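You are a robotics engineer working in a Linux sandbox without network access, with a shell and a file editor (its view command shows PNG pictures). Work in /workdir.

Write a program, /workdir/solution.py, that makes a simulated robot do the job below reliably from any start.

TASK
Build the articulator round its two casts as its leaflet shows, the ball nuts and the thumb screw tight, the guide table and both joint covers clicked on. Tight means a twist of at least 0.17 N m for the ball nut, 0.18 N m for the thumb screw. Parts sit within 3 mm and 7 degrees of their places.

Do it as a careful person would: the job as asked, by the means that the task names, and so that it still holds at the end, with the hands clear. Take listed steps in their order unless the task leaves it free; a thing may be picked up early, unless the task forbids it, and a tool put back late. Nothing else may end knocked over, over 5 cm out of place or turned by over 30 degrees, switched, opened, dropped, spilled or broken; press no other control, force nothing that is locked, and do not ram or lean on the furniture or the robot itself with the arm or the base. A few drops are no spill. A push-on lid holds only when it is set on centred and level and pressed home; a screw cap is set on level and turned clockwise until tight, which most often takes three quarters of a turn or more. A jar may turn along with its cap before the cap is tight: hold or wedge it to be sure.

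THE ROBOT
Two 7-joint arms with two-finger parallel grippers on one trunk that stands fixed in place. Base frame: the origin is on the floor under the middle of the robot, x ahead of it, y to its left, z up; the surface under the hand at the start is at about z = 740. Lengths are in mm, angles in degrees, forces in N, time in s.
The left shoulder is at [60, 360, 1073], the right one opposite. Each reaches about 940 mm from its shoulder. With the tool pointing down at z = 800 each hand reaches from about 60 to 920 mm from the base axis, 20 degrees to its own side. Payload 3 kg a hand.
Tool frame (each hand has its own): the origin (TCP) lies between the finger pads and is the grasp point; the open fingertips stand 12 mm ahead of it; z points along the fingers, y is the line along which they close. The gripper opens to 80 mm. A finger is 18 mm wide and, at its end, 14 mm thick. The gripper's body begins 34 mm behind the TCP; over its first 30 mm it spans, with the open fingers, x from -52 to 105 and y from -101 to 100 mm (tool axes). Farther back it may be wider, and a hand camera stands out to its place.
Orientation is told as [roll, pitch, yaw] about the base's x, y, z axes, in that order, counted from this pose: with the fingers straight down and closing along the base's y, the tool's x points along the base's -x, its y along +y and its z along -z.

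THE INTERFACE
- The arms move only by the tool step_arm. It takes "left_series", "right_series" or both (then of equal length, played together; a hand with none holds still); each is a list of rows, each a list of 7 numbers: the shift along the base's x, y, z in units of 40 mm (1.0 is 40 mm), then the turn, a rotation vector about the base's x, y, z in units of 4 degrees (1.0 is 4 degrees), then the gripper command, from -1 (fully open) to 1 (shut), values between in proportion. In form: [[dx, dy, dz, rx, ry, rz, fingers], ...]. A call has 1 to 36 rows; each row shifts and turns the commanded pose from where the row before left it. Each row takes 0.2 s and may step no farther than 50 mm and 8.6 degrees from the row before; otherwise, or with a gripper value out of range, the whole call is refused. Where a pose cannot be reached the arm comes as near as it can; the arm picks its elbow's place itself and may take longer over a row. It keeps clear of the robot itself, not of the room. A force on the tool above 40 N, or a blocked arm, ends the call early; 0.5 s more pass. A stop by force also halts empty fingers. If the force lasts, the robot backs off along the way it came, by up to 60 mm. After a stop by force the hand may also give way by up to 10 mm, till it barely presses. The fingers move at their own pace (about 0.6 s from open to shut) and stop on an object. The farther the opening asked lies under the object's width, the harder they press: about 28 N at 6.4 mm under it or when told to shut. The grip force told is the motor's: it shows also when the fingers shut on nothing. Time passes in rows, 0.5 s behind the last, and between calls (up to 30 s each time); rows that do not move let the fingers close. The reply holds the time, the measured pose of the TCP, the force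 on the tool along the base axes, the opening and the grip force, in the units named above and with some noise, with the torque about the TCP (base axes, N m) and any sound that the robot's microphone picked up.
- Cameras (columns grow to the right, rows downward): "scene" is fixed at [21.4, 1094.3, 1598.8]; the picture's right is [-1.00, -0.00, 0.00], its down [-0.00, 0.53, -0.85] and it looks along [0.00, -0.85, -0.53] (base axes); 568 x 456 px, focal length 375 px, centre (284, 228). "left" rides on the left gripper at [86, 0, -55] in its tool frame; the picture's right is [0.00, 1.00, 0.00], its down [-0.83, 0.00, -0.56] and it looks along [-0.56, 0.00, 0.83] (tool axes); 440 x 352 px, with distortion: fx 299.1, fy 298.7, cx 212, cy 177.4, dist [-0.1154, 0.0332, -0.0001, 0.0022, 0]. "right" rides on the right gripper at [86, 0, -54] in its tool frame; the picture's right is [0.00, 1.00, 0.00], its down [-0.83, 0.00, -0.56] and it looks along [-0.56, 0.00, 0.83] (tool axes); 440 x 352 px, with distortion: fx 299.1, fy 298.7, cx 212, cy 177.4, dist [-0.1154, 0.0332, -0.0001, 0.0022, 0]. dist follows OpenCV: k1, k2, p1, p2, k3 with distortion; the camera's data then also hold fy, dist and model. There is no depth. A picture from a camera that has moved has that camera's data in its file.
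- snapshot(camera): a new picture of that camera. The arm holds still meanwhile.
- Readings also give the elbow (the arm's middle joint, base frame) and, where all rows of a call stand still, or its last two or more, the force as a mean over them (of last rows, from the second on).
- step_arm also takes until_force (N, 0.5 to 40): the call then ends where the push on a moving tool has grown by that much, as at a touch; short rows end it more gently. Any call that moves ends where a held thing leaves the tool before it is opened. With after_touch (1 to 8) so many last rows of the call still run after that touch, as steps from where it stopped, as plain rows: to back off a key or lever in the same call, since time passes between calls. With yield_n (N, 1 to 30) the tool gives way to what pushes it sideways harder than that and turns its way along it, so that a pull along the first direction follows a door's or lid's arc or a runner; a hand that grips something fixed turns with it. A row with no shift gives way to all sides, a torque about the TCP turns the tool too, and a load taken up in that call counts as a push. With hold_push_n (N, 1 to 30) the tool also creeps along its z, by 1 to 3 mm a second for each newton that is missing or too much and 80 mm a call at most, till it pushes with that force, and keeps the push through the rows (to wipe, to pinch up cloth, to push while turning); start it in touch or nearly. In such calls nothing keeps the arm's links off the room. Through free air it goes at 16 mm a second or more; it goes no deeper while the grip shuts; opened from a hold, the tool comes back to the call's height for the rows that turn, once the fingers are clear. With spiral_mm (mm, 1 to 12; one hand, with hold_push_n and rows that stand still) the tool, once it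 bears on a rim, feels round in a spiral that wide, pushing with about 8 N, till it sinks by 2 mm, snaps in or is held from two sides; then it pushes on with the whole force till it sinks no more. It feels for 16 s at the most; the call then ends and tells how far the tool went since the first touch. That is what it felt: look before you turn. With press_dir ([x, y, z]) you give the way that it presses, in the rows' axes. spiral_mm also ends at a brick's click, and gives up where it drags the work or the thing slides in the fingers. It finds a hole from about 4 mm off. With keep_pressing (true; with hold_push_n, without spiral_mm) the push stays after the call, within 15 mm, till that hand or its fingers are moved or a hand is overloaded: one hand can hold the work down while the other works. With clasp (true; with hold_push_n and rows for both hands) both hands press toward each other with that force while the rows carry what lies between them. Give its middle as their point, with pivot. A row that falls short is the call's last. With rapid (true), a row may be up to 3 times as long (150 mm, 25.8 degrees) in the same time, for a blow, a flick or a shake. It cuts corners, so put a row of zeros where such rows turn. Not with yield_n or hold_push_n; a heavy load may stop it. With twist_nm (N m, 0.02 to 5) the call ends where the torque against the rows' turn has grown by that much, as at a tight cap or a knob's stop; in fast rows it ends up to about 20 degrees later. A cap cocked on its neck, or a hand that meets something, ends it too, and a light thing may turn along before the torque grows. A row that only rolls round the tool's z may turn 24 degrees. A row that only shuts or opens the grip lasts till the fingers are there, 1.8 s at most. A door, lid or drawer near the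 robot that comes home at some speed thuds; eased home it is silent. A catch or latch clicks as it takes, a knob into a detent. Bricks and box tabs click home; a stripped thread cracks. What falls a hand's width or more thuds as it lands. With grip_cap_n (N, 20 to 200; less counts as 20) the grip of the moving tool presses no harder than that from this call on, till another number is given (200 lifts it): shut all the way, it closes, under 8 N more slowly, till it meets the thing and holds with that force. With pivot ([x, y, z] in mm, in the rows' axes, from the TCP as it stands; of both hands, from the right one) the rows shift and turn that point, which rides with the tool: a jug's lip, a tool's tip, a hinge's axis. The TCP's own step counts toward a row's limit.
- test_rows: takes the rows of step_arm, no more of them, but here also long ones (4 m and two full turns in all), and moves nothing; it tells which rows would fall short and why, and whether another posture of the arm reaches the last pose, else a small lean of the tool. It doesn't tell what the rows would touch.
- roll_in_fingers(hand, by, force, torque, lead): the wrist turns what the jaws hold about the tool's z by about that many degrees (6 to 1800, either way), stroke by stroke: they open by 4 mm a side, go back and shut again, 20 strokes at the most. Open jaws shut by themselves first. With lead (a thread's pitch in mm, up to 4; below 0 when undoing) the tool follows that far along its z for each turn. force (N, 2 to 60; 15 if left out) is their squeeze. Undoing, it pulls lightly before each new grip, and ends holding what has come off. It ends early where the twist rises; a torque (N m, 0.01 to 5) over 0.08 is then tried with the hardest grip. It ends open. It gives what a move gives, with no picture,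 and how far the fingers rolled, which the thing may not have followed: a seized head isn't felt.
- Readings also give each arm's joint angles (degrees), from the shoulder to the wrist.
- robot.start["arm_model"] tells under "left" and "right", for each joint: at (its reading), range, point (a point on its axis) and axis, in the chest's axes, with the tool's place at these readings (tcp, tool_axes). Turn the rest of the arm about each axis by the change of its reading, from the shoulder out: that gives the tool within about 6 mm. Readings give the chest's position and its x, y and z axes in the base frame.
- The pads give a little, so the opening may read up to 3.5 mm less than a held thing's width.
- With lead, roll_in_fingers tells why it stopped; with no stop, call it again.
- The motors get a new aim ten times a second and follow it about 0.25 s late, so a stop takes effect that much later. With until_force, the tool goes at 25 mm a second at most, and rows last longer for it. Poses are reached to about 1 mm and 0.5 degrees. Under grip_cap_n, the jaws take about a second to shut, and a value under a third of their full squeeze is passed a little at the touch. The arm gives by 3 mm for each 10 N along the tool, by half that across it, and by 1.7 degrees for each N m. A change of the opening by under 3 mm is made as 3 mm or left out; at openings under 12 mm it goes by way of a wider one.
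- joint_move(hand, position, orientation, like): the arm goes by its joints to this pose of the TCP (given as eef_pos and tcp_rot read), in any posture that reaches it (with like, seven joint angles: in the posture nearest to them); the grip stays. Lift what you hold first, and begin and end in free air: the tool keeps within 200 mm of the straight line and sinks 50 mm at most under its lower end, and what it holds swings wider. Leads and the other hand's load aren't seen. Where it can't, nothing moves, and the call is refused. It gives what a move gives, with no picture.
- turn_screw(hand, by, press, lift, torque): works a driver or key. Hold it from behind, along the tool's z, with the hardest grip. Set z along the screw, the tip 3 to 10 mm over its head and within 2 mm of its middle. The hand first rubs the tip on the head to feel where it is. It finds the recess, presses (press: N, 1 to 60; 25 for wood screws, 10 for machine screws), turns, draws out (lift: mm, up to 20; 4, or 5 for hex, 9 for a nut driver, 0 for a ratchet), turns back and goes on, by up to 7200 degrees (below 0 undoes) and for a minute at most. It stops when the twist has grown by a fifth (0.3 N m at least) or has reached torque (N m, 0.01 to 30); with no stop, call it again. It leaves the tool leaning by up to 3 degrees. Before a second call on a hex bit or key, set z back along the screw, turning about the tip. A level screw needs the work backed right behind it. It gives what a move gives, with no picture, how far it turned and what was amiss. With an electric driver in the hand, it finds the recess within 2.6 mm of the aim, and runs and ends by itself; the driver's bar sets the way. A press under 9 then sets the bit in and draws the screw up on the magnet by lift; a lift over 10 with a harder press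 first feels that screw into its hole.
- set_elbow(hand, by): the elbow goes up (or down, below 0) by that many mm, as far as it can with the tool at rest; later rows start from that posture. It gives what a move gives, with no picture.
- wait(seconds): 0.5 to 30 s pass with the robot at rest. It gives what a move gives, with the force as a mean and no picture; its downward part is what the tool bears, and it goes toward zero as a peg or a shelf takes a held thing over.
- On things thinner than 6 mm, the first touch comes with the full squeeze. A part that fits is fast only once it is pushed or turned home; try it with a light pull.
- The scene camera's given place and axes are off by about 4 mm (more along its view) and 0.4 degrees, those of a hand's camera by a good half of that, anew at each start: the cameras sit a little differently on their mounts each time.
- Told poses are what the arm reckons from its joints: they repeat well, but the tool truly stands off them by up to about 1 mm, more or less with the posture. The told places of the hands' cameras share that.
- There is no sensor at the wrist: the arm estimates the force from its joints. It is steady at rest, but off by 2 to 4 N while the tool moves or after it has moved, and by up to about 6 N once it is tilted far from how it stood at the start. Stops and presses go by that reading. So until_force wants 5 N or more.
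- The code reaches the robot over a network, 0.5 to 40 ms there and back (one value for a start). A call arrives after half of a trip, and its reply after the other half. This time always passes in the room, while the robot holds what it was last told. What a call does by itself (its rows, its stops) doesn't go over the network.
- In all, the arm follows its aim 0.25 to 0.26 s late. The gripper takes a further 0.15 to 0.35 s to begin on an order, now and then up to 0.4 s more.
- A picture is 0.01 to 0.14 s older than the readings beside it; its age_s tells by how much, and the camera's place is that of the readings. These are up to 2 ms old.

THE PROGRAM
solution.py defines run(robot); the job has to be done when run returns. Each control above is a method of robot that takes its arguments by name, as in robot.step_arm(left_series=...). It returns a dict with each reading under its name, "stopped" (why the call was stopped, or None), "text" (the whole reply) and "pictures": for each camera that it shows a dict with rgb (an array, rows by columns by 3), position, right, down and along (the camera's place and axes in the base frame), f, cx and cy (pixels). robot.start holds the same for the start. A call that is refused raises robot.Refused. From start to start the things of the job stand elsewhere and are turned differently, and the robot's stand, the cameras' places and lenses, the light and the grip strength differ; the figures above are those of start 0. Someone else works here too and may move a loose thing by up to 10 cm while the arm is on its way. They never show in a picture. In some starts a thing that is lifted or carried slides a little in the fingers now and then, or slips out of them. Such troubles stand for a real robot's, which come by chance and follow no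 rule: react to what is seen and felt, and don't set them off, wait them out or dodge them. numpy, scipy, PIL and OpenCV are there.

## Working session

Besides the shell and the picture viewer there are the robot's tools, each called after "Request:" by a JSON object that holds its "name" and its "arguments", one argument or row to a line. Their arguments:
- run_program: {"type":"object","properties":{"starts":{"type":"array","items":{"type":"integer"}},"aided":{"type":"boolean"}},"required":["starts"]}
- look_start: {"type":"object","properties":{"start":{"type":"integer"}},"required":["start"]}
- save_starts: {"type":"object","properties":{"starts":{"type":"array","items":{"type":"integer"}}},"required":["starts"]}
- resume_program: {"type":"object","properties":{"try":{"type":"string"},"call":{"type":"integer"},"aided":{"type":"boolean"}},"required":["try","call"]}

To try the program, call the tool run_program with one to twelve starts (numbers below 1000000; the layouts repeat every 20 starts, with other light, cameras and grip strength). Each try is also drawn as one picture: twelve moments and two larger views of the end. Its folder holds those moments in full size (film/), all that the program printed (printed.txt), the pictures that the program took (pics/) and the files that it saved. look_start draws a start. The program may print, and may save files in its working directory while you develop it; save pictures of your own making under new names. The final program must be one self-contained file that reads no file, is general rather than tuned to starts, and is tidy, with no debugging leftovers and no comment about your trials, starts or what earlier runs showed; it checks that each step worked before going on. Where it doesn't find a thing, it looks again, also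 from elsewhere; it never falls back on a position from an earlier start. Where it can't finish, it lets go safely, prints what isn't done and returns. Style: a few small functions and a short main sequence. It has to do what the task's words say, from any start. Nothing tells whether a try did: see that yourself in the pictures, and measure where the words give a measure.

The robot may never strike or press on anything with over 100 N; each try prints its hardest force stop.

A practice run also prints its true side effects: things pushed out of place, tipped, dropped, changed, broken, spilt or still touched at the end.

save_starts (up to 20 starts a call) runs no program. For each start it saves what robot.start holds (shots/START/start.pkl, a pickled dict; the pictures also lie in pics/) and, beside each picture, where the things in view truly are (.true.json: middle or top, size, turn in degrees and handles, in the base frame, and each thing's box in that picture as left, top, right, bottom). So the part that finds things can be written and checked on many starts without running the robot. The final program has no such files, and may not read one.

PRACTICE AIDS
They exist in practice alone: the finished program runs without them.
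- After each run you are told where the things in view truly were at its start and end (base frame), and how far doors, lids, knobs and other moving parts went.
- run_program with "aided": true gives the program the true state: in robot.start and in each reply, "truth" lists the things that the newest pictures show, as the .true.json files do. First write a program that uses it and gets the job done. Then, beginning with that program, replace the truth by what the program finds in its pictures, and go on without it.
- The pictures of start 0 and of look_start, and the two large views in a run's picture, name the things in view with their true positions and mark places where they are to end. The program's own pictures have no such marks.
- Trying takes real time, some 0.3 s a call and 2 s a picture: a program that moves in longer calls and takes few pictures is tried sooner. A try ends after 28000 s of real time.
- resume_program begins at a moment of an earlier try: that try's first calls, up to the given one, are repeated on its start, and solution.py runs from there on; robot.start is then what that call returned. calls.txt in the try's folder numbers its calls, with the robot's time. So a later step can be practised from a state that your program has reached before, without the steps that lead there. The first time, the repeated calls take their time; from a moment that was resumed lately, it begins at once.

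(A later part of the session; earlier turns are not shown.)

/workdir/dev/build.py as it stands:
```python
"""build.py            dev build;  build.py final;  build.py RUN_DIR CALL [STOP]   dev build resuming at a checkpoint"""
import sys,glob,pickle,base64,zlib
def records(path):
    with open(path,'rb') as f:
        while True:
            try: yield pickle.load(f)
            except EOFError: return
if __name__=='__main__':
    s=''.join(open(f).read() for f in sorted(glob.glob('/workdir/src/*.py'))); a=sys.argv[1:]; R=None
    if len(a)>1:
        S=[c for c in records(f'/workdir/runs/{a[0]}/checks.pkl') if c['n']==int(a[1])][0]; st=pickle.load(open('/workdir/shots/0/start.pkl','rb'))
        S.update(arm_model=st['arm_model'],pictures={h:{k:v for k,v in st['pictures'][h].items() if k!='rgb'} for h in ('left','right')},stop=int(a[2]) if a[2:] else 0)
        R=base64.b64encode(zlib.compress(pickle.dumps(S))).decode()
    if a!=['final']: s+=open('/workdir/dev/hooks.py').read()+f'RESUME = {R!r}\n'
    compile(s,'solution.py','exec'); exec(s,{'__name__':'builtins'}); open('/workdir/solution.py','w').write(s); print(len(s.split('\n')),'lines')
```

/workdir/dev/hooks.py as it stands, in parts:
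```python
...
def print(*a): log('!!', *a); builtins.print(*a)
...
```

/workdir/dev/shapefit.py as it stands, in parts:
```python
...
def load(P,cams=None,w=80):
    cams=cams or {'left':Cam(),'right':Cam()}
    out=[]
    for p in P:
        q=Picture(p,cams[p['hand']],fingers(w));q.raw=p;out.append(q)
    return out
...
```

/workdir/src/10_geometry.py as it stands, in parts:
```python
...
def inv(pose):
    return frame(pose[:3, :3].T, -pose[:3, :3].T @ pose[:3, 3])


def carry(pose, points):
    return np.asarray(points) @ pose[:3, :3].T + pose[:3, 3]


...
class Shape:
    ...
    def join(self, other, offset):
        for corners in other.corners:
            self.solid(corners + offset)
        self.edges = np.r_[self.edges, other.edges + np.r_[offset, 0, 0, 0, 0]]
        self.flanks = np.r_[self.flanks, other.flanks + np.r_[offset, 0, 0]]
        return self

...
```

```bash
cd /workdir; python3 - <<'E'
import sys,glob,json
import numpy as np
np.set_printoptions(suppress=True,precision=0)
fs=sorted(glob.glob('runs/049_start341/pics/*.json'),key=lambda f:int(f.split('/')[-1].split('_')[0]))
for f in fs:
    n=int(f.split('/')[-1].split('_')[0])
    if n>255 and n<396:
        d=json.load(open(f)); print(f.split('/')[-1],np.array(d['position']),np.round(np.array(d['along'])*100),end=' | ')
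        if n%3==0: print()
E
cat src/77_fasten.py; sed -n 80,140p src/75_carry.py
```

```text
257_left.json [346. 228. 809.] [ 14. -55. -83.] | 259_left.json [505.  50. 924.] [ -1. -56. -83.] | 264_left.json [566. -92. 907.] [-42.  37. -83.] | 
273_left.json [568. -92. 908.] [-42.  37. -83.] | 
281_left.json [567. -92. 907.] [-42.  38. -83.] | 289_left.json [436.  19. 906.] [ 44. -36. -82.] | 293_left.json [443.  26. 906.] [ 40. -40. -83.] | 295_left.json [452.  33. 906.] [ 34. -45. -82.] | 297_left.json [567. -92. 906.] [-42.  37. -83.] | 
305_left.json [567. -92. 906.] [-42.  37. -83.] | 313_left.json [566. -92. 905.] [-42.  37. -83.] | 322_left.json [567. -92. 904.] [-42.  37. -83.] | 330_left.json [566. -92. 904.] [-42.  37. -83.] | 
339_left.json [419. -34. 903.] [ 57.  -1. -82.] | 
341_left.json [421. -17. 903.] [ 55. -13. -82.] | 343_left.json [426.  -0. 902.] [ 52. -24. -82.] | 345_left.json [436.  15. 902.] [ 45. -34. -82.] | 
347_left.json [448.  28. 902.] [ 37. -43. -82.] | 349_left.json [462.  38. 902.] [ 28. -50. -82.] | 351_left.json [478.  45. 902.] [ 17. -54. -82.] | 
353_left.json [495.  49. 902.] [  6. -57. -82.] | 355_left.json [513.  48. 902.] [ -6. -56. -82.] | 357_left.json [529.  45. 902.] [-18. -54. -82.] | 
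359_left.json [539.  41. 902.] [-24. -51. -82.] | 364_left.json [536. 100. 998.] [ 19. -53. -82.] | 366_left.json [491. -24. 999.] [ 48.  28. -83.] | 
372_left.json [ 600.    9. 1053.] [ 34.   0. -94.] | 
374_left.json [ 600.  149. 1053.] [ 34.   0. -94.] | 376_left.json [ 821.  150. 1056.] [-25.  -0. -97.] | 378_left.json [ 821.   10. 1055.] [-24.  -0. -97.] | 
383_right.json [ 601. -130. 1054.] [ 35.  -0. -94.] | 385_right.json [ 821. -130. 1057.] [-24.   0. -97.] | 387_right.json [ 536.  -60. 1001.] [ 19.  52. -83.] | 
389_right.json [ 492.   63. 1000.] [ 48. -28. -83.] | 395_right.json [ 601. -131. 1054.] [ 35.   0. -94.] | 

# ---------------------------------------------------------------- fastening

MOST_PUSH = 34  # N
HALF_STROKE = 135
PRESS = 5.5  # mm that the hand is told to go deeper, for a push of about 10 N
MOST_SAG = 1.8  # mm that the fingers may slide down what they turn
TIGHT = 0.22  # N m
FREE_TURN, MOST_TURN = 2070, 3300  # degrees that a thread surely runs freely, and at most


def click_home(bench, part):
    """Presses on the part's top with shut fingertips, harder and harder, until it is heard to snap."""
    arm, grip = need(Planner(bench, part).taking(), 'no hand can press it home')
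    top = tool_pose(carry(part.pose, UP * (part.kind.shape.bounds[1, 2] + FINGERTIP)), heading_of(part.pose @ grip.tool))
    travel(bench, arm, shift(z=30) @ top)
    arm.set_fingers(0)
    close_in(arm, shift(z=6) @ top)
    arm.move(shift(z=-6) @ top, stride=2, until_force=8)
    touch = raised(arm.aim, arm.pose[2, 3])
    for depth in range(5, 20):
        if not bench.clicked and norm(arm.reading('ft_force')) < MOST_PUSH:
            arm.follow([shift(z=-depth) @ touch] * 2)
    let_go(arm)
    if not bench.clicked:
        raise Setback('it has not clicked')


class Thread:
    """Turns a pinched nut or screw down its thread of 1 mm pitch. The hand bears down on it to hold the work on the bench."""

    def __init__(self, bench, arm, part):
        self.bench, self.arm, self.part = bench, arm, part
        self.top = np.r_[arm.aim[:2, 3], max(arm.pose[2, 3], (part.pose @ arm.grip.tool)[2, 3] - 0.3)]
        self.travel, self.turned, self.drags = bench.misfit(part)[0], 0, 0
        self.strokes = 0  # since the last new grip, which may have undone it a little
        self.slips, self.twists, self.swings = [], [], []

    @property
    def place(self):
        return self.top - UP * min(self.turned / 360, self.travel)

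    @property
    def sag(self):
        return self.place[2] - self.arm.pose[2, 3]

    @property
    def stroke_left(self):
        return self.arm.heading(self.arm.aim) - self.arm.middle(self.arm.aim) + HALF_STROKE

    def twist_exceeds(self, twist, counts):
        """Single readings are noisy and offset, so means of the last few are weighed against those of the free run."""
        free = [0, *self.twists[:14]]
        offset, noise = np.clip(np.median(free) + 0.01, -0.3, 0.15), np.clip(np.std(free), 0.05, 0.1)
        return any(np.mean(self.twists[-count:]) - offset > twist + 2 * noise / np.sqrt(count)
                   for count in counts if count <= len(self.twists))

    @property
    def dragging(self):
        return len(self.swings) > 1 and max(self.swings[-2:]) <= -1.5 and sum(self.swings[-2:]) <= -7

    @property
    def tight(self):
        """It takes more than the wanted twist to make the fingers slip, or to drag the articulator along from a fresh grip."""
        dragged = self.drags > 1 or self.dragging and self.twist_exceeds(0.12, [4])
        slipping = sum(self.slips[-30:]) > 4 and (self.sag > MOST_SAG or self.strokes > 3)
        return dragged or slipping or self.twist_exceeds(TIGHT, range(2, min(self.strokes, 12) + 1))

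    def bear_down(self, depth):
        self.arm.follow([tool_pose(self.place - UP * depth, heading_of(self.arm.aim))])

    def roll(self, degrees, **options):
        count = int(abs(degrees) / 23) + 1
        return self.arm.follow([self.arm.aim @ turn('z', degrees * (k + 1) / count) for k in range(count)], **options)

    def watch(self):
        """Takes note of how the articulator has shifted since the last look. Returns how far it has turned."""
        bench, picture = self.bench, self.arm.look()
        shape, before, others = assembled(bench.built).shape, bench.base.pose, bench.others(*bench.built)
        pose = spun(before, self.top, swing(shape, before, self.top, picture, others))
        pose = fit(shape, pose, [picture], (2, 2, 0.01, 0.01, 0.01, 2), others, pivot=shift(*self.top))
        bench.note(bench.base, pose)
        return wrap(yaw_of(pose) - yaw_of(before))

    def regrip(self):
        self.strokes = 0
        self.bear_down(0)
        self.arm.set_fingers(self.arm.grip.width + 11)
        drift = (self.bench.base.pose @ self.part.seat)[:2, 3] - self.top[:2]
        self.top[:2] += drift * (norm(drift) > 2)
        self.bear_down(-0.6)
        self.roll(self.stroke_left - 2 * HALF_STROKE)
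        if abs(self.arm.set_fingers(0) - self.arm.grip.width + 1) > 3:
            raise Setback('the fingers lost it while screwing')

    def advance(self, degrees, **options):
        """One stroke. Returns whether it showed any sign of binding."""
        if self.stroke_left < 5 or self.sag > MOST_SAG or self.dragging:
            self.regrip()
        depth = PRESS + 1.5 * bool(self.drags)
        if abs(self.place[2] - depth - self.arm.aim[2, 3]) > 0.5:
            self.bear_down(depth)
        stroke, sag = self.stroke_left, self.sag
        stopped = self.roll(min(degrees, stroke), **options)
        self.turned += stroke - self.stroke_left
        self.strokes += 1
        slipped = self.sag > sag + 0.7 + degrees / 100 or degrees < 20 and self.sag > MOST_SAG
        self.slips.append(slipped)
        self.twists.append(self.arm.reading('torque')[2])
        self.swings.append(self.watch())
        self.drags += self.dragging
        return stopped or slipped or self.swings[-1] <= -1.5 or self.twist_exceeds(0.03, [1])

    def tighten(self, free_turn):
        """Long strokes over the free part of the thread; short ones toward its end and after any sign of binding."""
        wary = 0
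        while not self.tight:
            if self.turned > MOST_TURN:
                raise Setback('it does not get tight')
            if wary or self.turned > free_turn - 15:
                binding = self.advance(7 if wary else 12)
            else:
                binding = self.advance(min(free_turn - self.turned, 2 * HALF_STROKE), twist_nm=0.35)
            wary = 2 if binding else max(wary - 1, 0)


def allow_for_drag(arm, part):
    """The thumb screw will drag the casts clockwise within their play, so the held plate turns them the other way first."""
    arm.follow([spun(arm.aim, part.centre, yaw) for yaw in (2, 4, 6, 7, 7, 7, 6, 5.5)])


def slide_back(bench, home):
    """Slides the articulator by its crossbar back to where it stood before it was dragged round."""
    crossbar = next(part for part in bench.parts if part.kind is CROSSBAR)
    planner = Planner(bench, crossbar)
    arm, grip = need(planner.taking(), 'no hand can slide the articulator back')
    arm.opening = planner.room(crossbar.pose, grip)[1]
    travel(bench, arm, shift(z=40) @ crossbar.pose @ grip.tool)
    close_in(arm, crossbar.pose @ grip.tool)
    arm.set_fingers(0)
    arm.move(home @ inv(bench.base.pose) @ arm.aim, stride=4, until_force=15)
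    bench.note(bench.base, home)
    let_go(arm)
    inspect(bench, arm)

def sight_pin(arm, picture):
    """The held pin's pose, as it leans in the fingers: its shaft shows up to its tip and not beyond."""
    shaft, beyond = pin_shaft_shape(3, 70, rim=3), pin_shaft_shape(-9, 0, rim=0)
    guesses = [picture.tool @ turn('x', aside) @ turn('y', ahead) @ inv(arm.grip.tool)
               for aside, ahead in itertools.product((-1.5, 0, 1.5), range(-2, 3))]
    return max((fit(shaft, guess, [picture], LEANING, pivot=picture.tool) for guess in guesses),
               key=lambda pose: support(shaft, pose, [picture]) - support(beyond, pose, [picture]))


def enter_hole(arm, upper_frame, place):
    """Dips the held pin into the upper frame by sight, since a miss tips the frame unfelt. Returns the pin's place."""
    arm.move(arm.aim @ shift(0, 10, -4))
    picture = arm.look()
    seen = sight_pin(arm, picture)
    level = fit(UPPER_FRAME.shape, upper_frame.pose, [picture], ON_BENCH, [(PIN.shape, seen)])
    place = shift(*(carry(level, np.r_[FRONT_HOLE, 0]) - place[:3, 3])[:2]) @ place
    for lean in (0, -2, 2):
        arm.grip = replace(arm.grip, tool=inv(seen) @ picture.tool @ turn('y', lean))
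        above = shift(z=PIN.entry + 3) @ place @ arm.grip.tool
        arm.move(above, shift(z=-7.5) @ above, stride=3)
        if not tipped(arm.look(), level, [(PIN.shape, arm.pose @ inv(arm.grip.tool))]):
            return place
        arm.move(above, stride=2)
    raise Setback('it does not find its hole')


def set_down(bench, planner, arm):
    """Carries the held part over its place and lowers it until it rests there. If it catches, it is tried a little aside."""
    part, entry = arm.held, planner.entry
    place = need(planner.placing(arm, arm.grip), 'it cannot be set down from this grip')
    picture, = look_from(bench, arm, [shift(z=entry + 12) @ place @ arm.grip.tool])
    regard(arm, picture)
    if not planner.aside:
        confirm_frame(bench, arm, picture)
    if part.kind is PIN and not planner.aside:
        place = enter_hole(arm, bench.built[-1], place)
    else:
        arm.move(shift(z=entry + 3) @ place @ arm.grip.tool, stride=4)
    goal, slack = place @ arm.grip.tool, np.clip(entry / 4, 2, 8)
    for attempt, offset in enumerate([(0, 0), (0, 0), *circle(1.4, count=6)[[0, 3, 1, 4, 2, 5]]]):
        if attempt > 1:
            arm.move(shift(z=2) @ arm.aim, raised(shift(*offset) @ goal, arm.aim[2, 3] + 2), stride=2)
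        arm.move(shift(*offset, -5) @ goal, stride=2 if entry < 22 else 5, until_force=12 if attempt else 8)
        if arm.pose[2, 3] < goal[2, 3] + slack:
            break
    if not -3.5 < arm.pose[2, 3] - goal[2, 3] < slack:
        raise Setback('it does not come to rest in its place')
    part.pose, arm.held = place, None


def let_go(arm):
    """Takes the push off the hand, so that it doesn't drop when the fingers open, and draws it back."""
    arm.follow([shift(z=arm.pose[2, 3] - arm.aim[2, 3]) @ arm.aim])
    arm.held = None
    arm.set_fingers(max(arm.width + 7, arm.opening))
    arm.move(arm.in_reach(shift(z=45) @ arm.aim), stride=15)
```

```bash
cd /workdir; python3 - <<'E'
import sys,glob,json
import numpy as np
np.set_printoptions(suppress=True,precision=0)
fs=sorted(glob.glob('runs/049_start341/pics/*.json'),key=lambda f:int(f.split('/')[-1].split('_')[0]))
out=[]
for f in fs:
    n=int(f.split('/')[-1].split('_')[0])
    if 0<n<260:
        d=json.load(open(f)); out.append(f.split('/')[-1][:5]+' '+' '.join(str(round(v)) for v in d['position']))
print(' | '.join(out))
E
cat src/25_kinds.py; cat dev/hooks.py
```

```text
004_l 368 290 1055 | 006_l 368 150 1055 | 008_l 368 9 1055 | 011_l 600 10 1053 | 013_l 600 150 1054 | 015_l 600 290 1054 | 018_l 820 290 1055 | 020_l 820 149 1056 | 022_l 820 9 1055 | 026_r 368 -440 1055 | 028_r 368 -280 1055 | 031_r 368 -130 1055 | 033_r 601 -130 1054 | 035_r 600 -280 1055 | 038_r 600 -441 1054 | 041_r 820 -441 1056 | 043_r 820 -280 1057 | 045_r 821 -130 1056 | 048_r 537 -59 985 | 050_r 493 65 985 | 053_r 324 -30 874 | 055_r 325 -31 809 | 058_r 325 -31 809 | 061_r 563 -64 847 | 069_r 537 -59 985 | 072_r 492 65 986 | 074_r 628 -167 883 | 077_r 628 -168 818 | 079_r 628 -168 819 | 081_r 573 -40 849 | 106_r 536 -59 985 | 108_r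 492 65 985 | 111_r 555 -187 879 | 113_r 557 -187 814 | 116_r 557 -187 814 | 119_r 647 17 859 | 127_r 537 -60 986 | 129_r 492 63 986 | 132_r 659 -102 874 | 134_r 659 -102 809 | 136_r 659 -102 809 | 139_r 639 28 885 | 146_r 536 -61 984 | 149_r 491 62 985 | 151_r 439 -315 897 | 153_r 439 -312 832 | 156_r 439 -312 832 | 158_r 563 -66 915 | 166_r 537 -60 986 | 168_r 492 63 986 | 170_r 310 -257 875 | 173_r 311 -257 810 | 175_r 311 -257 810 | 177_r 608 -55 926 | 186_r 536 -60 988 | 188_r 491 63 988 | 190_r 636 -239 950 | 192_r 636 -239 885 | 195_r 636 -239 885 | 197_r 479 -116 973 | 204_r 536 -60 987 | 207_r 492 64 988 | 209_r 624 -280 951 | 211_r 624 -281 886 | 213_r 624 -281 886 | 215_r 527 -7 974 | 223_r 537 -59 988 | 225_r 491 63 988 | 230_l 490 -23 986 | 232_l 534 100 986 | 234_l 673 309 874 | 237_l 673 309 808 | 239_l 673 309 808 | 241_l 507 136 923 | 248_l 535 100 986 | 250_l 491 -24 986 | 253_l 346 228 875 | 255_l 346 228 809 | 257_l 346 228 809 | 259_l 505 50 924


# ---------------------------------------------------------------- the kinds of things

BENCH = 740.0
# Colours as multiples of the bench's grey.
STEEL, WHITE, BLACK = (1.15, 1.15, 1.18), (1.42, 1.38, 1.34), (0.25, 0.25, 0.25)
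RED, PINK, BLUE = (1.1, 0.36, 0.33), (1.11, 0.54, 0.6), (0.33, 0.54, 0.88)
YELLOW, MINT, TEAL = (1.19, 0.98, 0.48), (0.86, 1.02, 0.89), (0.34, 0.8, 0.78)
BRASS, WOOD, MAT = (0.91, 0.76, 0.45), (0.9, 0.7, 0.46), (0.29, 0.49, 0.41)


@dataclass(eq=False)
class Kind:
    name: str
    shape: Shape
    colours: list
    period: int = 0         # the turn about z after which it is the same again; 0 if it is round
    holds: tuple = ()       # where to pinch it: x, y, z, the tool's yaw, how far back the TCP stays, the width
    entry: float = 8        # how far above its seat it begins to meet the other parts
    rests: tuple = ((0, 0),)  # the ways it can lie, the usual one first: its turn about x and its height above the bench
    squeeze: float = 200    # the hardest grip that it bears
    proud: float = 0        # how far above its seat it rests until it is screwed or clicked home
    play: float = 2.7       # how far from its seat it may seem to be when it sits there
    dark_below: bool = False  # whether its outline is much the same upside down, but its underside has a dark middle

    def apart(self, one, other):
        """How far the thing's middle shifts and by how many degrees it visibly turns between two poses."""
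        change, middle = inv(one) @ other, self.shape.middle
        yaw = wrap(yaw_of(change), self.period) if self.period else 0
        return norm(carry(change, middle) - middle), np.hypot(tilt_of(change), yaw)


LOWER_FRAME = Kind('lower frame', lower_frame_shape(), [STEEL], 360)
UPPER_FRAME = Kind('upper frame', upper_frame_shape(), [STEEL], 360,
                   [(0, 18, 5, 90, 8.5, 42), (0, 2, 5, 90, 8.5, 41), (0, 32, 5, 90, 8.5, 43)], 13)
CROSSBAR = Kind('crossbar', crossbar_shape(), [STEEL], 180, [(x, 0, 5, 0, 8.5, 22) for x in (24, -24, 30, -30, 0, 12, -12)], 20)
LOWER_PLATE = Kind('blue plate', lower_plate_shape(), [BLUE], 180, [(0, 0, 5, yaw, 8.5, 57.5) for yaw in range(0, 180, 15)])
UPPER_PLATE = Kind('red plate', upper_plate_shape(), [RED], 180, LOWER_PLATE.holds)
LOWER_CAST = Kind('lower cast', lower_cast_shape(), [YELLOW], 360, [(0, 5, 16, 90, 3, 66), (0, -0.8, 16, 0, 3, 59.5)])
UPPER_CAST = Kind('upper cast', upper_cast_shape(), [WHITE, MINT], 360,
                  [(0, 0, 28, yaw, 8.8, 55.5) for yaw in (0, 90, 10, -10, 20, -20)])
# The wax cracks if it is squeezed across its arch, so it is taken by its wall.
WAX_WALL = [(22.8, 4, 76), (20.7, -3, 72), (24.8, 12, 79), (18.3, -9.3, 61), (15.5, -13.6, 50), (11.5, -17, 36),
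            (7.5, -19.2, 22), (3.5, -20.2, 10), (0, -20.5, 0)]
WAX = Kind('wax bite', wax_shape(), [PINK], 360,
           [(side * x, y, 5, side * yaw, 8, 16) for x, y, yaw in WAX_WALL for side in (1, -1)], squeeze=20)
GUIDE = Kind('guide table', guide_shape(), [WHITE], 0, [(0, 0, 14, 0, 8.5, 30)], 10,
             [(0, 0), (0, 10), (40, 0), (93, 0), (180, 0)], proud=1.2, dark_below=True)
PILLAR = Kind('pillar', pillar_shape(), [BLACK], 0, [(0, 0, 58, 0, 6, 17), (0, 0, 20, 0, 5, 17)], 86,
              [(0, 26), (0, 0), (90, 0)])
NUT = Kind('ball nut', nut_shape(), [BRASS], 0, [(0, 0, 6, 0, 9, 25)], 10, [(0, 0), (90, 0), (127, 0)], proud=5.8)
PIN = Kind('incisal pin', pin_shape(), [RED], 0, [(0, 0, 111, 0, 3, 15), (0, 0, 70, 0, 8, 6)], 88, [(0, 4), (88, 0)], play=5)
SCREW = Kind('thumb screw', screw_shape(), [BLACK], 0, [(0, 0, 31, 0, 3, 28), (0, 0, 7, 0, 3, 6), (0, 0, 4, 0, 3, 6)], 18,
             list(itertools.product((180, 65, 93), (0, 10))), proud=6)
COVER = Kind('joint cover', cover_shape(), [TEAL], 0, [(0, 0, 7, 0, 7.5, 24)], 4,
             [(0, 0), (90, 0), (180, 0)], proud=1.3, dark_below=True)
RACK = Kind('pillar rack', rack_shape(), [WOOD], 180)
THREADED, CLICKED = (NUT, SCREW), (GUIDE, COVER)

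# The leaflet's order, with each part's seat in the lower frame's axes.
LEAFLET = [(LOWER_PLATE, (0, 0, 17)), (GUIDE, (*FRONT_HOLE, 8)), (LOWER_CAST, (0, 0, 26)), (WAX, (0, -0.8, 57)),
           (UPPER_CAST, (0, 0, 62.4)), (UPPER_PLATE, (0, 0, 95.4)), *[(PILLAR, (*post, 17)) for post in POSTS],
           (CROSSBAR, (0, 60, 83)), *[(NUT, (*post, 93)) for post in POSTS], (UPPER_FRAME, (0, 0, 104.4)),
           (PIN, (*FRONT_HOLE, 27)), (SCREW, (0, 0, 96.4)), *[(COVER, (*post, 115)) for post in POSTS]]


# ================================================================ DEV HOOKS (logging only)
import pickle, time, builtins, base64, zlib, traceback
np.set_printoptions(suppress=True, linewidth=250, precision=1)
TRUE = {'lower frame':'lower articulator frame','upper frame':'upper articulator frame','crossbar':'articulator crossbar','blue plate':'lower mounting plate','red plate':'upper mounting plate','lower cast':'mounted lower cast','upper cast':'mounted upper cast','wax bite':'wax bite record','guide table':'incisal guide table','pillar':'articulator pillar'}
class D: n = 0; t = 0; truth = []; pics = 0; last = {}; bench = None; tag = []; t0 = time.time(); known = {}
def log(*a):
    with open('log.txt', 'a') as f: builtins.print(f'[{D.n} {D.t:.0f}s p{D.pics}]', *a, file=f)
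def print(*a): log('!!', *a); builtins.print(*a)
def dump(name, x):
    with open(name, 'ab') as f: pickle.dump(x, f)
def fmt(P): return f'{P[:3,3]} yaw {yaw_of(P):.1f} tilt {tilt_of(P):.1f}'
def true_of(kind, pose):
    m = carry(pose, kind.shape.middle)
    t = min([t for t in D.truth if t['name'] == TRUE.get(kind.name, kind.name)], key=lambda t: norm(m - t['centre']), default=None)
    return '' if not t else f"TRUE d{t['centre']-m} yaw {wrap(t['yaw']-yaw_of(pose),kind.period) if kind.period else 0:.0f} tilt {t['tilt']}"
class Spy:
    def __init__(s, r): s.r, s.start, s.Refused = r, r.start, r.Refused
    def __getattr__(s, name):
        def f(**k):
            r = getattr(s.r, name)(**k); D.n += 1; D.t = r.get('time', D.t)
            if name == 'snapshot': D.truth = r.get('truth') or []
            else:
                extra = [l.split(';')[0] for l in r['text'].split('\n') if not l.startswith(('time', 'left_', 'right_', 'chest', 'right joints', 'left joints', 'stops so far')) and 'as much as was asked' not in l]
                if extra: log('   #', *extra)
            return r
        return f
def hook(owner, name, after=None, before=None):
    old = owner[name] if isinstance(owner, dict) else getattr(owner, name)
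    def new(*a, **k):
        if before: before(*a, **k)
        D.tag.append(name)
        try: r = old(*a, **k)
        except Setback: 
            if name in ('recheck', 'verify', 'inspect', 'regard', 'confirm_frame'): after(None, *a, **k)
            raise
        finally: D.tag.pop()
        D.last[name] = r
        if after: after(r, *a, **k)
        return r
    owner.__setitem__(name, new) if isinstance(owner, dict) else setattr(owner, name, new)
def state():
    b = D.bench
    return dict(n=D.n, poses=[t.pose for t in b.things], built=[t.built for t in b.things], gauge=b.gauge and b.gauge.side,
                arms=[dict(side=a.side, aim=a.aim, mount=a.mount, opening=a.opening, held=a.held and b.things.index(a.held), grip=a.grip and vars(a.grip)) for a in b.arms])
def looked(p, arm):
    dump('looks.pkl', dict(i=D.pics, data={k: v for k, v in p.data.items() if k != 'rgb'}, side=arm.side, tool=p.tool, w=float(arm.reading('grip_width')), tag='/'.join(D.tag[-2:]), part=D.last.get('part'), truth=D.truth, state=state())); D.pics += 1
def begun(bench, step, part, *a):
    D.bench = bench; D.last['part'] = bench.things.index(part)
    dump('checks.pkl', dict(state(), scenery=bench.scenery.astype(np.float32), back=bench.back)); log('====', step and part.kind.name, f'real {time.time()-D.t0:.0f}')
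G = globals()
hook(Arm, 'look', looked); hook(G, 'persist', None, begun)
for _n in ('credit', 'best_fit', 'support'): hook(G, _n)
for _n in ('relocate', 'put_aside', 'hand_over', 'free_hands', 'slide_back'): hook(G, _n, None, lambda *a, n=_n: log(n))
hook(G, 'survey'); hook(Overview, 'find', lambda r, o, kind, *a: log('  find', kind.name, f'{r[0]:.2f}', r[0] and fmt(r[1])) if len(o.pictures) < 18 or r[0] < 0.3 or D.n > 50 else None)
hook(G, 'pick', lambda r, b, pl, arm, grip: log('  picked w', arm.reading('grip_width'), arm.reading('gripper_force'), 'off', fmt(inv(grip.tool) @ arm.grip.tool)),
     lambda b, pl, arm, grip: log('  pick', arm.side, 'lean', grip.lean, 'at', grip.tool[:3, 3], 'room %.1f %d' % pl.room(pl.part.pose, grip)))
hook(G, 'recheck', lambda r, b, part, P: log(f'  recheck{len(P)} c{D.last["credit"]:.2f}', fmt(part.pose), true_of(part.kind, part.pose)))
def regarded(r, arm, p):
    m, seen = D.last['best_fit']; d = step_between(np.eye(4), inv(p.tool) @ seen @ D.g.tool)
    log(f'  regard {m:.2f} was {support(arm.held.kind.shape, p.tool @ inv(D.g.tool), [p]):.2f} d', d[:3], np.degrees(d[3:]), 'ADOPTED' * (D.g is not arm.grip), 'w', arm.reading('grip_width'), true_of(arm.held.kind, p.tool @ inv(D.g.tool)))
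hook(G, 'regard', regarded, lambda arm, p: setattr(D, 'g', arm.grip))
hook(G, 'set_down', lambda r, b, pl, arm: log('  down', arm.pose[:3, 3] - (pl.part.pose @ arm.grip.tool)[:3, 3], 'F', arm.reading('ft_force')))
hook(G, 'inspect', lambda r, b, arm, *a: log(f'  frame {arm.side} {D.last["best_fit"][0]:.2f}', fmt(b.base.pose), true_of(LOWER_FRAME, b.base.pose)))
def verified(r, b, part):
    log(f'  verify c{D.last["credit"]:.2f}', fmt(inv(b.base.pose @ part.seat) @ part.pose), true_of(part.kind, b.base.pose @ part.seat))
    if D.truth and part.kind in (UPPER_FRAME, SCREW): log('  stack yaws', stack_yaws())
hook(G, 'verify', verified)
hook(G, 'tipped', lambda r, p, level, o: log('  tipped', r, [int(100 * support(UPPER_FRAME.shape, level @ shift(y=-28.7) @ turn('x', a) @ shift(y=28.7), [p], o)) for a in range(7)], true_of(UPPER_FRAME, level), 'pin', true_of(PIN, o[0][1])))
hook(G, 'enter_hole', lambda r, arm, u, place: log('  entered: tip', inv(arm.grip.tool)[:3, 3], 'hole', (r - place)[:2, 3])); hook(G, 'sight_pin', lambda r, arm, p: log('  sighted tip', (inv(p.tool) @ r)[:3, 3], true_of(PIN, r)))
hook(G, 'confirm_frame', lambda *a: log(f'  confirm {D.last["best_fit"][0]:.2f}'))
hook(Arm, 'move', lambda r, arm, *a, **k: dump('joints.pkl', (D.n, arm.side, arm.pose, arm.reading('joint angles'), arm.reading('elbow'), arm.heading(arm.pose) - arm.middle(arm.pose))))
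hook(Arm, 'unwind', lambda r, arm: log('  unwound', arm.reading('joint angles')))
hook(G, 'click_home', lambda r, b, part: log('  pressed', b.arms[0].side))
def stack_yaws():
    T = {t['name']: t['yaw'] for t in D.truth}; f = T.get(TRUE['lower frame'], yaw_of(D.bench.base.pose))
    return [f] + [round(wrap(T[TRUE[k.name]] - f, 180)) if TRUE[k.name] in T else None for k in (LOWER_PLATE, LOWER_CAST, WAX, UPPER_CAST, UPPER_PLATE)]
def advanced(r, t, *a, **k):
    y = stack_yaws()
    log(f'    t {t.turned:.0f} {t.twists[-1]:.2f}' + 'B' * bool(r) + 'slip' * bool(t.slips[-1]), f'sw {t.swings[-1]:.1f} z{t.arm.pose[2,3]-t.place[2]:.1f} F{t.arm.reading("ft_force")[2]:.0f} est {yaw_of(t.bench.base.pose):.1f}', y if t.part.kind is SCREW else y[0], 'TIGHT' * bool(t.tight))
hook(Thread, 'advance', advanced); hook(Thread, 'regrip', lambda r, t: log('    t R'))
_run = run
def run(robot):
    spy = Spy(robot)
    if RESUME:
        S = pickle.loads(zlib.decompress(base64.b64decode(RESUME))); D.n = S['n']
        robot.start.update(arm_model=S['arm_model'], pictures=S['pictures'])
        def restore(r, b, arms):
            b.scenery, b.back = S['scenery'].astype(float), S['back']; by = {a.side: a for a in arms}; b.arms = [by[a['side']] for a in S['arms']]; b.gauge = by.get(S['gauge'])
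            for t, p, k in zip(b.things, S['poses'], S['built']): t.pose, t.built = p, k
            for a, s in zip(b.arms, S['arms']): a.aim, a.mount, a.opening = s['aim'], s['mount'], s['opening']
            b.parts = b.parts[:S['stop']] if S['stop'] else b.parts
        hook(Bench, '__init__', restore)
        if any(S['built'][2:]): G['boxed_in'] = lambda *a: False
    try: _run(spy)
    except Exception: print(traceback.format_exc()[-700:])
    log('end', f'real {time.time()-D.t0:.0f}')
```

```bash
cd /workdir; python3 dev/build.py
```

```text
2000 lines
```

Request:
{"name": "run_program", "arguments": {
  "starts": [341]
}}

```text
start 341: the program ran to its end; ended at 919 s after 448 calls; force stops 0; side effects: none; picture: runs/051_start341/film.png
truly, at the start (base frame, mm): lower articulator frame middle [574.0, 21.0, 791.0], turned 88.0 degrees; articulator pillar middle [671.0, -160.0, 799.0], turned -91.0 degrees; articulator pillar middle [671.0, -210.0, 799.0], turned -91.0 degrees; articulator crossbar middle [681.0, 195.0, 745.0], turned -87.0 degrees; lower mounting plate middle [403.0, 4.0, 747.0], turned 25.0 degrees; mounted lower cast middle [521.0, -115.0, 757.0], turned 27.0 degrees; wax bite record middle [727.0, -78.0, 744.0], turned -77.0 degrees; mounted upper cast middle [503.0, -256.0, 759.0], turned 42.0 degrees; upper mounting plate middle [373.0, -199.0, 745.0], turned -167.0 degrees; upper articulator frame middle [556.0, 197.0, 745.0], turned -92.0 degrees; incisal pin middle [670.0, -259.0, 804.0], turned -91.0 degrees; ball nut middle [743.0, 10.0, 752.0], turned 173.0 degrees; incisal guide table middle [672.0, -93.0, 749.0], turned -89.0 degrees; thumb screw middle [830.0, -253.0, 758.0], turned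 0.0 degrees; joint cover middle [627.0, 306.0, 747.0], turned -119.0 degrees; joint cover middle [432.0, 94.0, 747.0], turned 67.0 degrees
truly, at the end (base frame, mm): lower articulator frame middle [573.0, 20.0, 791.0], turned 88.0 degrees; articulator pillar middle [503.0, -32.0, 790.0], turned -85.0 degrees; articulator pillar middle [508.0, 78.0, 790.0], turned -48.0 degrees; articulator crossbar middle [506.0, 23.0, 828.0], turned -93.0 degrees; lower mounting plate middle [566.0, 20.0, 764.0], turned 88.0 degrees; mounted lower cast middle [566.0, 20.0, 783.0], turned 89.0 degrees; wax bite record middle [567.0, 20.0, 801.0], turned 90.0 degrees; mounted upper cast middle [567.0, 19.0, 821.0], turned 91.0 degrees; upper mounting plate middle [566.0, 19.0, 840.0], turned -87.0 degrees; upper articulator frame middle [556.0, 197.0, 745.0], turned -92.0 degrees; incisal pin middle [670.0, -259.0, 804.0], turned -91.0 degrees; ball nut middle [503.0, -32.0, 845.0], turned -38.0 degrees; ball nut middle [743.0, 10.0, 752.0], turned 173.0 degrees; incisal guide table middle [638.0, 17.0, 758.0], turned -94.0 degrees; thumb screw middle [830.0, -253.0, 758.0], turned 0.0 degrees; joint cover middle [627.0, 306.0, 747.0], turned -119.0 degrees
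Ball nut: no hand can get at it.
Ball nut: no hand can get at it.
Ball nut: no hand can get at it.
Ball nut: no hand can get at it.
Ball nut: no hand can get at it.
Ball nut: no hand can get at it.
Stopped: gave up on the ball nut.
Not done: ball nut, upper frame, incisal pin, thumb screw, joint cover, joint cover.
```

```bash
cd /workdir; head -12 runs/051_start341/log.txt; grep -v '    t ' runs/051_start341/log.txt | tail -50 | cut -c1-200; cat dev/chk.py
```

```text
[0 0s p0] ==== None real 0
[0 0s p0] relocate
[38 56s p18]   find pillar rack 0.29 [724.6  98.5 740. ] yaw 90.2 tilt 0.0
[38 56s p18]   find incisal pin 0.23 [ 669.3 -257.1  744. ] yaw 1.9 tilt 0.0
[38 56s p18]   find pillar 0.25 [ 670.9 -209.7  766. ] yaw -1.4 tilt 0.0
[38 56s p18]   find thumb screw 0.24 [ 830.9 -252.1  776. ] yaw -141.6 tilt 180.0
[38 56s p18] ==== blue plate real 108
[42 95s p20]   frame right 0.55 [566.   21.6 740. ] yaw 87.7 tilt 0.0 
[42 95s p20]   pick right lean 0 at [ 0.   0.  13.5] room 10.3 78
[44 101s p21]   recheck1 c0.63 [402.5   4.1 740. ] yaw 24.5 tilt 0.0 
[46 105s p22]   recheck2 c0.36 [402.5   4.2 740. ] yaw 24.5 tilt 0.0 
[48 107s p23]   picked w 56.8 35.0 off [ 0.9 -0.  -0.5] yaw -0.2 tilt 0.2
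[224 453s p79]   picked w 22.6 34.9 off [-0.  -0.   0.5] yaw 0.0 tilt 0.0
[226 456s p80]   regard 0.56 was 0.56 d [ 0.  -0.  -0.2] [ 0. -0. -0.]  w 22.6 
[226 456s p80]   confirm 0.35
[228 460s p80]   down [0.2 0.1 0. ] F [ 0.6 -0.1  1.9]
[254 494s p83]    # stopped in row 4 (left hand): the torque grew by the amount asked
[285 535s p89]    # stopped in row 9 (left hand): the torque grew by the amount asked
[340 581s p109]   frame left 0.66 [565.   20.4 740. ] yaw 87.9 tilt 0.0 
[340 581s p109]   verify c0.53 [ 0.5 -0.1  0. ] yaw -5.8 tilt 0.0 
[340 581s p109] ==== ball nut real 852
[340 581s p109] put_aside
[340 581s p109] !! Ball nut: no hand can get at it.
[340 581s p109] free_hands
[343 592s p109] relocate
[353 616s p113]   unwound [-45.2 -23.1  -0.9 152.3  -0.4  51.  -45.9]
[357 628s p115]   find ball nut 0.42 [742.5  10.2 740. ] yaw 4.1 tilt 0.0
[361 646s p117]   frame right 0.47 [564.2  20.9 740. ] yaw 87.5 tilt 0.0 
[361 646s p117] put_aside
[361 646s p117] !! Ball nut: no hand can get at it.
[361 646s p117] free_hands
[364 657s p117] relocate
[370 675s p119]   unwound [-44.9 -23.1  -1.2 152.4  -0.6  50.8 -45.6]
[378 690s p123]   find ball nut 0.40 [742.6  10.  740. ] yaw 1.0 tilt 0.0
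[382 709s p125]   frame left 0.65 [565.2  20.4 740. ] yaw 87.9 tilt 0.0 
[382 709s p125] put_aside
[382 709s p125] !! Ball nut: no hand can get at it.
[382 709s p125] free_hands
[385 720s p125] relocate
[395 745s p129]   unwound [-45.3 -23.2  -0.9 152.4  -0.1  50.7 -46.1]
[399 756s p131]   find ball nut 0.42 [742.6  10.1 740. ] yaw 6.4 tilt 0.0
[403 776s p133]   frame right 0.52 [564.   20.7 740. ] yaw 87.5 tilt 0.0 
[403 776s p133] put_aside
[403 776s p133] !! Ball nut: no hand can get at it.
[403 776s p133] free_hands
[406 787s p133] relocate
[412 806s p135]   unwound [-44.9 -23.3  -1.2 152.6  -0.5  50.4 -45.5]
[420 821s p139]   find ball nut 0.39 [742.8  10.2 740. ] yaw 5.8 tilt 0.0
[424 840s p141]   frame left 0.67 [565.2  20.7 740. ] yaw 87.8 tilt 0.0 
[424 840s p141] put_aside
[424 840s p141] !! Ball nut: no hand can get at it.
[424 840s p141] free_hands
[427 852s p141] relocate
[437 877s p145]   unwound [-45.  -23.   -0.9 152.3  -0.7  50.9 -45.6]
[441 888s p147]   find ball nut 0.39 [742.6  10.  740. ] yaw 5.5 tilt 0.0
[445 907s p149]   frame right 0.49 [564.2  20.6 740. ] yaw 87.5 tilt 0.0 
[445 907s p149] put_aside
[445 907s p149] !! Ball nut: no hand can get at it.
[445 907s p149] free_hands
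[448 919s p149] !! Stopped: gave up on the ball nut.
[448 919s p149] !! Not done: ball nut, upper frame, incisal pin, thumb screw, joint cover, joint cover.
[448 919s p149] end real 1113
exec(open('/workdir/dev/rec.py').read())
st=pickle.load(open('/workdir/shots/0/start.pkl','rb'))
class R: start=st
def restore(S):
    l,r=Arm(R,'left'),Arm(R,'right'); l.other,r.other=r,l; by={'left':l,'right':r}
    b=Bench([by[a['side']] for a in S['arms']]); b.scenery,b.back=S['scenery'].astype(float),S['back']
    for t,p,k in zip(b.things,S['poses'],S['built']): t.pose,t.built=p,k
    for a,s in zip(b.arms,S['arms']): a.aim=s['aim']
    return b
```

```bash
cd /workdir; grep -n "def rack_shape" -A12 src/20_parts.py; cat dev/rec.py | head -30; cat > dev/t_rack.py <<'E'
exec(open('/workdir/dev/chk.py').read())
import glob
from build import records
for f in sorted(glob.glob('/workdir/runs/*/checks.pkl')):
    C=list(records(f))
    C=[c for c in C if c['poses'][1] is not None]
    if not C: continue
    S=C[0]; P=S['poses']
    if S['built'][8]: continue
    pil=[p for p in (P[8],P[9],P[14]) if p is not None]
    print(f.split('/')[-2], 'rack None' if P[0] is None else (P[0][:2,3].round(), [carry(inv(P[0]),p[:3,3]).round() for p in pil]))
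E
cd dev; OMP_NUM_THREADS=1 python3 t_rack.py | sed 's/array//g' | tail -70
```

```text
110:def rack_shape():
111-    shape = Shape(2).prism(rounded_bar(66, -24, 24, 2), 0, 25.5)
112-    for x in (-50, 0, 50):
113-        shape.cylinder(3, 25.5, 46, (x, 0), (0, 0, 0))
114-    return shape
"""Loads the looks of a dev run."""
exec(open('/workdir/dev/sv.py').read())
from build import records
from PIL import Image
TRUE = {'lower frame':'lower articulator frame','upper frame':'upper articulator frame','crossbar':'articulator crossbar','blue plate':'lower mounting plate','red plate':'upper mounting plate','lower cast':'mounted lower cast','upper cast':'mounted upper cast','wax bite':'wax bite record','guide table':'incisal guide table','pillar':'articulator pillar'}
def looks(run):
    L=list(records(f'/workdir/runs/{run}/looks.pkl'))
    F=[f for f in sorted(glob.glob(f'/workdir/runs/{run}/pics/*.png'),key=lambda f:int(f.split('/')[-1].split('_')[0])) if not f.split('/')[-1].startswith('000_')]
    assert len(F)>=len(L),(len(F),len(L))
    for l,f in zip(L,F[-len(L):]): l['file']=f; assert l['side'] in f
    return L
def picture(l):
    a=[a for a in l['state']['arms'] if a['side']==l['side']][0]
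    return Picture(dict(l['data'],rgb=np.array(Image.open(l['file']).convert('RGB'))),l['tool'],a['mount'],finger_shape(l['w']))
def world(l):
    b=Bench([])
    for t,p,k in zip(b.things,l['state']['poses'],l['state']['built']): t.pose,t.built=p,k
    return b
def true_thing(l,kind,pose):
    m=carry(pose,kind.shape.middle)
    return min([t for t in l['truth'] if t['name']==TRUE.get(kind.name,kind.name)],key=lambda t:norm(m-t['centre']),default=None)
def true_of(l,kind,pose):
    t=true_thing(l,kind,pose); m=carry(pose,kind.shape.middle)
    return '' if not t else f"TRUE d{(t['centre']-m).round(1)} yaw {wrap(t['yaw']-yaw_of(pose),kind.period) if kind.period else 0:.1f} tilt {t['tilt']}"
def draw(p,items,scale=2):
    im=cv2.resize(bgr(p),None,fx=scale,fy=scale,interpolation=cv2.INTER_CUBIC)
    for shape,pose,col in items:
        for q in p.project(carry(pose,p.contour(shape,pose)[:,:3]))[0]: cv2.circle(im,tuple(((q+.5)*scale-.5).round().astype(int)),1,col,-1)
    return im
035_start128 (([ 725., -220.]), [([50.,  0., 26.]), ([-0., -1., 26.]), ([-47.,   0.,   4.])])
035_start129 (([ 726., -436.]), [([50.,  0., 26.]), ([-0.,  0., 26.]), ([-48.,   1.,   4.])])
035_start130 (([ 716., -300.]), [([49., -0., 26.]), ([ 0., -0., 26.]), ([-48.,   1.,   4.])])
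035_start131 (([ 723., -320.]), [([52., -0., 26.]), ([ 2., -0., 26.]), ([-47.,   1.,   4.])])
035_start132 (([ 701., -431.]), [([50.,  0., 26.]), ([-0.,  1., 26.]), ([-49.,   1.,   4.])])
035_start134 (([ 838., -262.]), [([-0.,  0., 26.]), ([50.,  0., 26.]), ([-48.,   1.,   4.])])
035_start135 (([ 764., -376.]), [([50., -0., 26.]), ([ 0., -1., 26.]), ([-47.,   0.,   4.])])
035_start137 (([ 770., -373.]), [([50.,  0., 26.]), ([-0.,  1., 26.]), ([-47.,   1.,   4.])])
035_start138 (([ 772., -359.]), [([50., -0., 26.]), ([-0.,  0., 26.]), ([-47.,   1.,   4.])])
035_start139 (([ 843., -394.]), [([47.,  0., 26.]), ([-3., -0., 26.]), ([-48.,   1.,   4.])])
035_start141 (([ 670., -210.]), [([50., -1., 26.]), ([-0., -1., 26.]), ([-47.,   1.,   4.])])
036_start129 (([ 726., -436.]), [([49.,  0., 26.]), ([-0.,  0., 26.]), ([-48.,   1.,   4.])])
036_start131 (([ 723., -320.]), [([52., -0., 26.]), ([ 2., -1., 26.]), ([-47.,   1.,   4.])])
036_start134 (([ 838., -262.]), [([-1.,  0., 26.]), ([50.,  0., 26.]), ([-48.,   1.,   4.])])
036_start137 (([ 770., -373.]), [([50.,  0., 26.]), ([-0.,  0., 26.]), ([-47.,   1.,   4.])])
036_start139 (([ 843., -394.]), [([48.,  1., 26.]), ([-2., -0., 26.]), ([-47.,   1.,   4.])])
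036_start141 (([ 669., -210.]), [([50., -1., 26.]), ([-0., -1., 26.]), ([-47.,   0.,   4.])])
036_start146 (([ 729., -335.]), [([50., -0., 26.]), ([ 0., -0., 26.]), ([-47.,   0.,   4.])])
036_start148 (([ 725., -220.]), [([50., -0., 26.]), ([ 0.,  0., 26.]), ([-47.,   1.,   4.])])
036_start150 (([ 716., -300.]), [([49., -0., 26.]), ([ 0.,  0., 26.]), ([-47.,  -0.,   4.])])
036_start152 (([ 700., -433.]), [([50., -0., 26.]), ([-0.,  0., 26.]), ([-48.,   1.,   4.])])
036_start155 (([ 765., -375.]), [([-3., -0., 26.]), ([50., -0., 26.]), ([-48.,   1.,   4.])])
036_start156 (([ 716., -438.]), [([50., -1., 26.]), ([ 0., -1., 26.]), ([-47.,   0.,   4.])])
038_start201 (([ 671., -211.]), [([50., -0., 26.]), ([ 0., -0., 26.]), ([-48.,   1.,   4.])])
038_start205 (([ 810., -318.]), [([50.,  0., 26.]), ([ 0., -0., 26.]), ([-47.,   1.,   4.])])
038_start207 (([ 719., -255.]), [([50., -1., 26.]), ([-0., -0., 26.]), ([-48.,   1.,   4.])])
038_start213 (([ 823., -200.]), [([51.,  0., 26.]), ([ 1.,  0., 26.]), ([-47.,   1.,   4.])])
038_start218 (([ 771., -358.]), [([50., -0., 26.]), ([-1.,  0., 26.]), ([-48.,   1.,   4.])])
038_start219 (([ 841., -395.]), [([ 0.,  0., 26.]), ([50.,  0., 26.]), ([-47.,   1.,   4.])])
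038_start227 (([ 718., -256.]), [([50., -0., 26.]), ([-0., -0., 26.]), ([-48.,   1.,   4.])])
038_start243 (([ 731., -287.]), [([50., -0., 26.]), ([-0., -0., 26.]), ([-47.,   1.,   4.])])
039_start205 (([ 810., -318.]), [([50.,  0., 26.]), ([ 0., -0., 26.]), ([-47.,   1.,   4.])])
039_start243 (([ 732., -287.]), [([50.,  0., 26.]), ([-0.,  0., 26.]), ([-47.,   2.,   4.])])
040_start155 (([ 765., -375.]), [([ 2.,  0., 26.]), ([-49.,   1.,  26.]), ([49., -2.,  4.])])
040_start205 (([ 810., -318.]), [([50.,  0., 26.]), ([ 0., -0., 26.]), ([-48.,   1.,   4.])])
040_start207 (([ 719., -254.]), [([49., -0., 26.]), ([-0.,  0., 26.]), ([-48.,   1.,   4.])])
040_start208 (([ 726., -220.]), [([50.,  1., 26.]), ([ 0.,  1., 26.]), ([-47.,   1.,   4.])])
040_start209 (([ 726., -436.]), [([-50.,  -0.,  26.]), ([ 0., -1., 26.]), ([48., -2.,  4.])])
040_start210 (([ 716., -300.]), [([-50.,   0.,  26.]), ([ 0.,  0., 26.]), ([48., -1.,  4.])])
040_start211 (([ 722., -318.]), [([-50.,   0.,  26.]), ([-0.,  0., 26.]), ([48., -0.,  4.])])
040_start212 (([ 700., -433.]), [([-50.,   0.,  26.]), ([ 1., -1., 26.]), ([48., -1.,  4.])])
040_start214 (([ 838., -262.]), [([-0.,  0., 26.]), ([50.,  0., 26.]), ([-48.,   1.,   4.])])
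040_start215 (([ 765., -376.]), [([-48.,  -1.,  26.]), ([ 1.,  0., 26.]), ([48., -0.,  4.])])
040_start216 (([ 717., -437.]), [([-50.,   0.,  26.]), ([-0.,  0., 26.]), ([47., -1.,  4.])])
040_start243 (([ 732., -287.]), [([ 0., -0., 26.]), ([-50.,  -0.,  26.]), ([47., -2.,  4.])])
045_start220 (([ 726., -345.]), [([50., -0., 26.]), ([-0., -0., 26.]), ([-48.,   1.,   4.])])
045_start221 (([ 671., -211.]), [([-50.,   0.,  26.]), ([-0., -0., 26.]), ([48., -1.,  4.])])
045_start222 (([ 704., -272.]), [([-50.,   0.,  26.]), ([-0., -0., 26.]), ([47., -1.,  4.])])
045_start223 (([ 732., -286.]), [([-0.,  0., 26.]), ([49.,  1., 26.]), ([-48.,   1.,   4.])])
045_start224 (([ 676., -277.]), [([51., -0., 26.]), ([ 0.,  0., 26.]), ([-47.,   1.,   4.])])
045_start226 (([ 730., -333.]), [([50.,  0., 26.]), ([ 0.,  0., 26.]), ([-47.,   1.,   4.])])
045_start229 (([ 726., -436.]), [([-50.,   0.,  26.]), ([-0., -0., 26.]), ([47., -1.,  4.])])
045_start233 (([ 822., -199.]), [([-50.,   0.,  26.]), ([ 0., -0., 26.]), ([48., -1.,  4.])])
045_start235 (([ 766., -377.]), [([50., -0., 26.]), ([ 0.,  0., 26.]), ([-48.,   1.,   4.])])
045_start237 (([ 770., -373.]), [([50., -0., 26.]), ([ 0.,  0., 26.]), ([-47.,   1.,   4.])])
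045_start238 (([ 773., -358.]), [([-49.,  -0.,  26.]), ([ 0., -1., 26.]), ([48., -1.,  4.])])
045_start247 (([ 718., -256.]), [([-50.,   0.,  26.]), ([ 0.,  0., 26.]), ([48., -1.,  4.])])
048_start225 (([ 810., -318.]), [([50.,  0., 26.]), ([ 0.,  0., 26.]), ([-47.,   1.,   4.])])
048_start228 (([ 724., -220.]), [([50., -2., 26.]), ([-1., -2., 26.]), ([-48.,  -0.,   4.])])
048_start233 (([ 822., -199.]), [([-50.,   0.,  26.]), ([ 0., -0., 26.]), ([48., -1.,  4.])])
048_start247 (([ 718., -256.]), [([-50.,   0.,  26.]), ([ 0.,  0., 26.]), ([47., -0.,  4.])])
048_start312 (([ 700., -432.]), [([-50.,   0.,  26.]), ([ 0., -0., 26.]), ([48., -1.,  4.])])
048_start313 (([ 822., -200.]), [([-0., -0., 26.]), ([50.,  0., 26.]), ([-47.,   0.,   4.])])
048_start314 (([ 837., -262.]), [([49.,  0., 26.]), ([-1., -0., 26.]), ([-48.,   1.,   4.])])
048_start315 (([ 765., -376.]), [([ 3., -1., 26.]), ([-50.,   0.,  26.]), ([48.,  0.,  4.])])
048_start316 (([ 716., -437.]), [([-50.,   0.,  26.]), ([-0.,  0., 26.]), ([47., -0.,  4.])])
048_start317 (([ 769., -373.]), [([-50.,   0.,  26.]), ([ 0.,  0., 26.]), ([47., -0.,  4.])])
048_start318 (([ 772., -359.]), [([-50.,  -0.,  26.]), ([-0., -0., 26.]), ([47., -1.,  4.])])
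048_start319 (([ 841., -394.]), [([ 0.,  0., 26.]), ([50.,  0., 26.]), ([-47.,   1.,   4.])])
051_start341 (([725.,  99.]), [([-258.,   54.,   26.]), ([-308.,   55.,   26.]), ([-355.,   56.,    4.])])
```

```bash
cd /workdir; python3 - <<'E'
import cv2,glob,numpy as np
fs=sorted(glob.glob('runs/051_start341/pics/*.png'),key=lambda f:int(f.split('/')[-1].split('_')[0]))
fs=[f for f in fs if '/000_' not in f]
ims=[cv2.imread(fs[i]) for i in (3,4,7,8,12,13)]
cv2.imwrite('v/a.png',np.vstack([np.hstack(ims[:3]),np.hstack(ims[3:])]))
E
```

```text
(no output)
```

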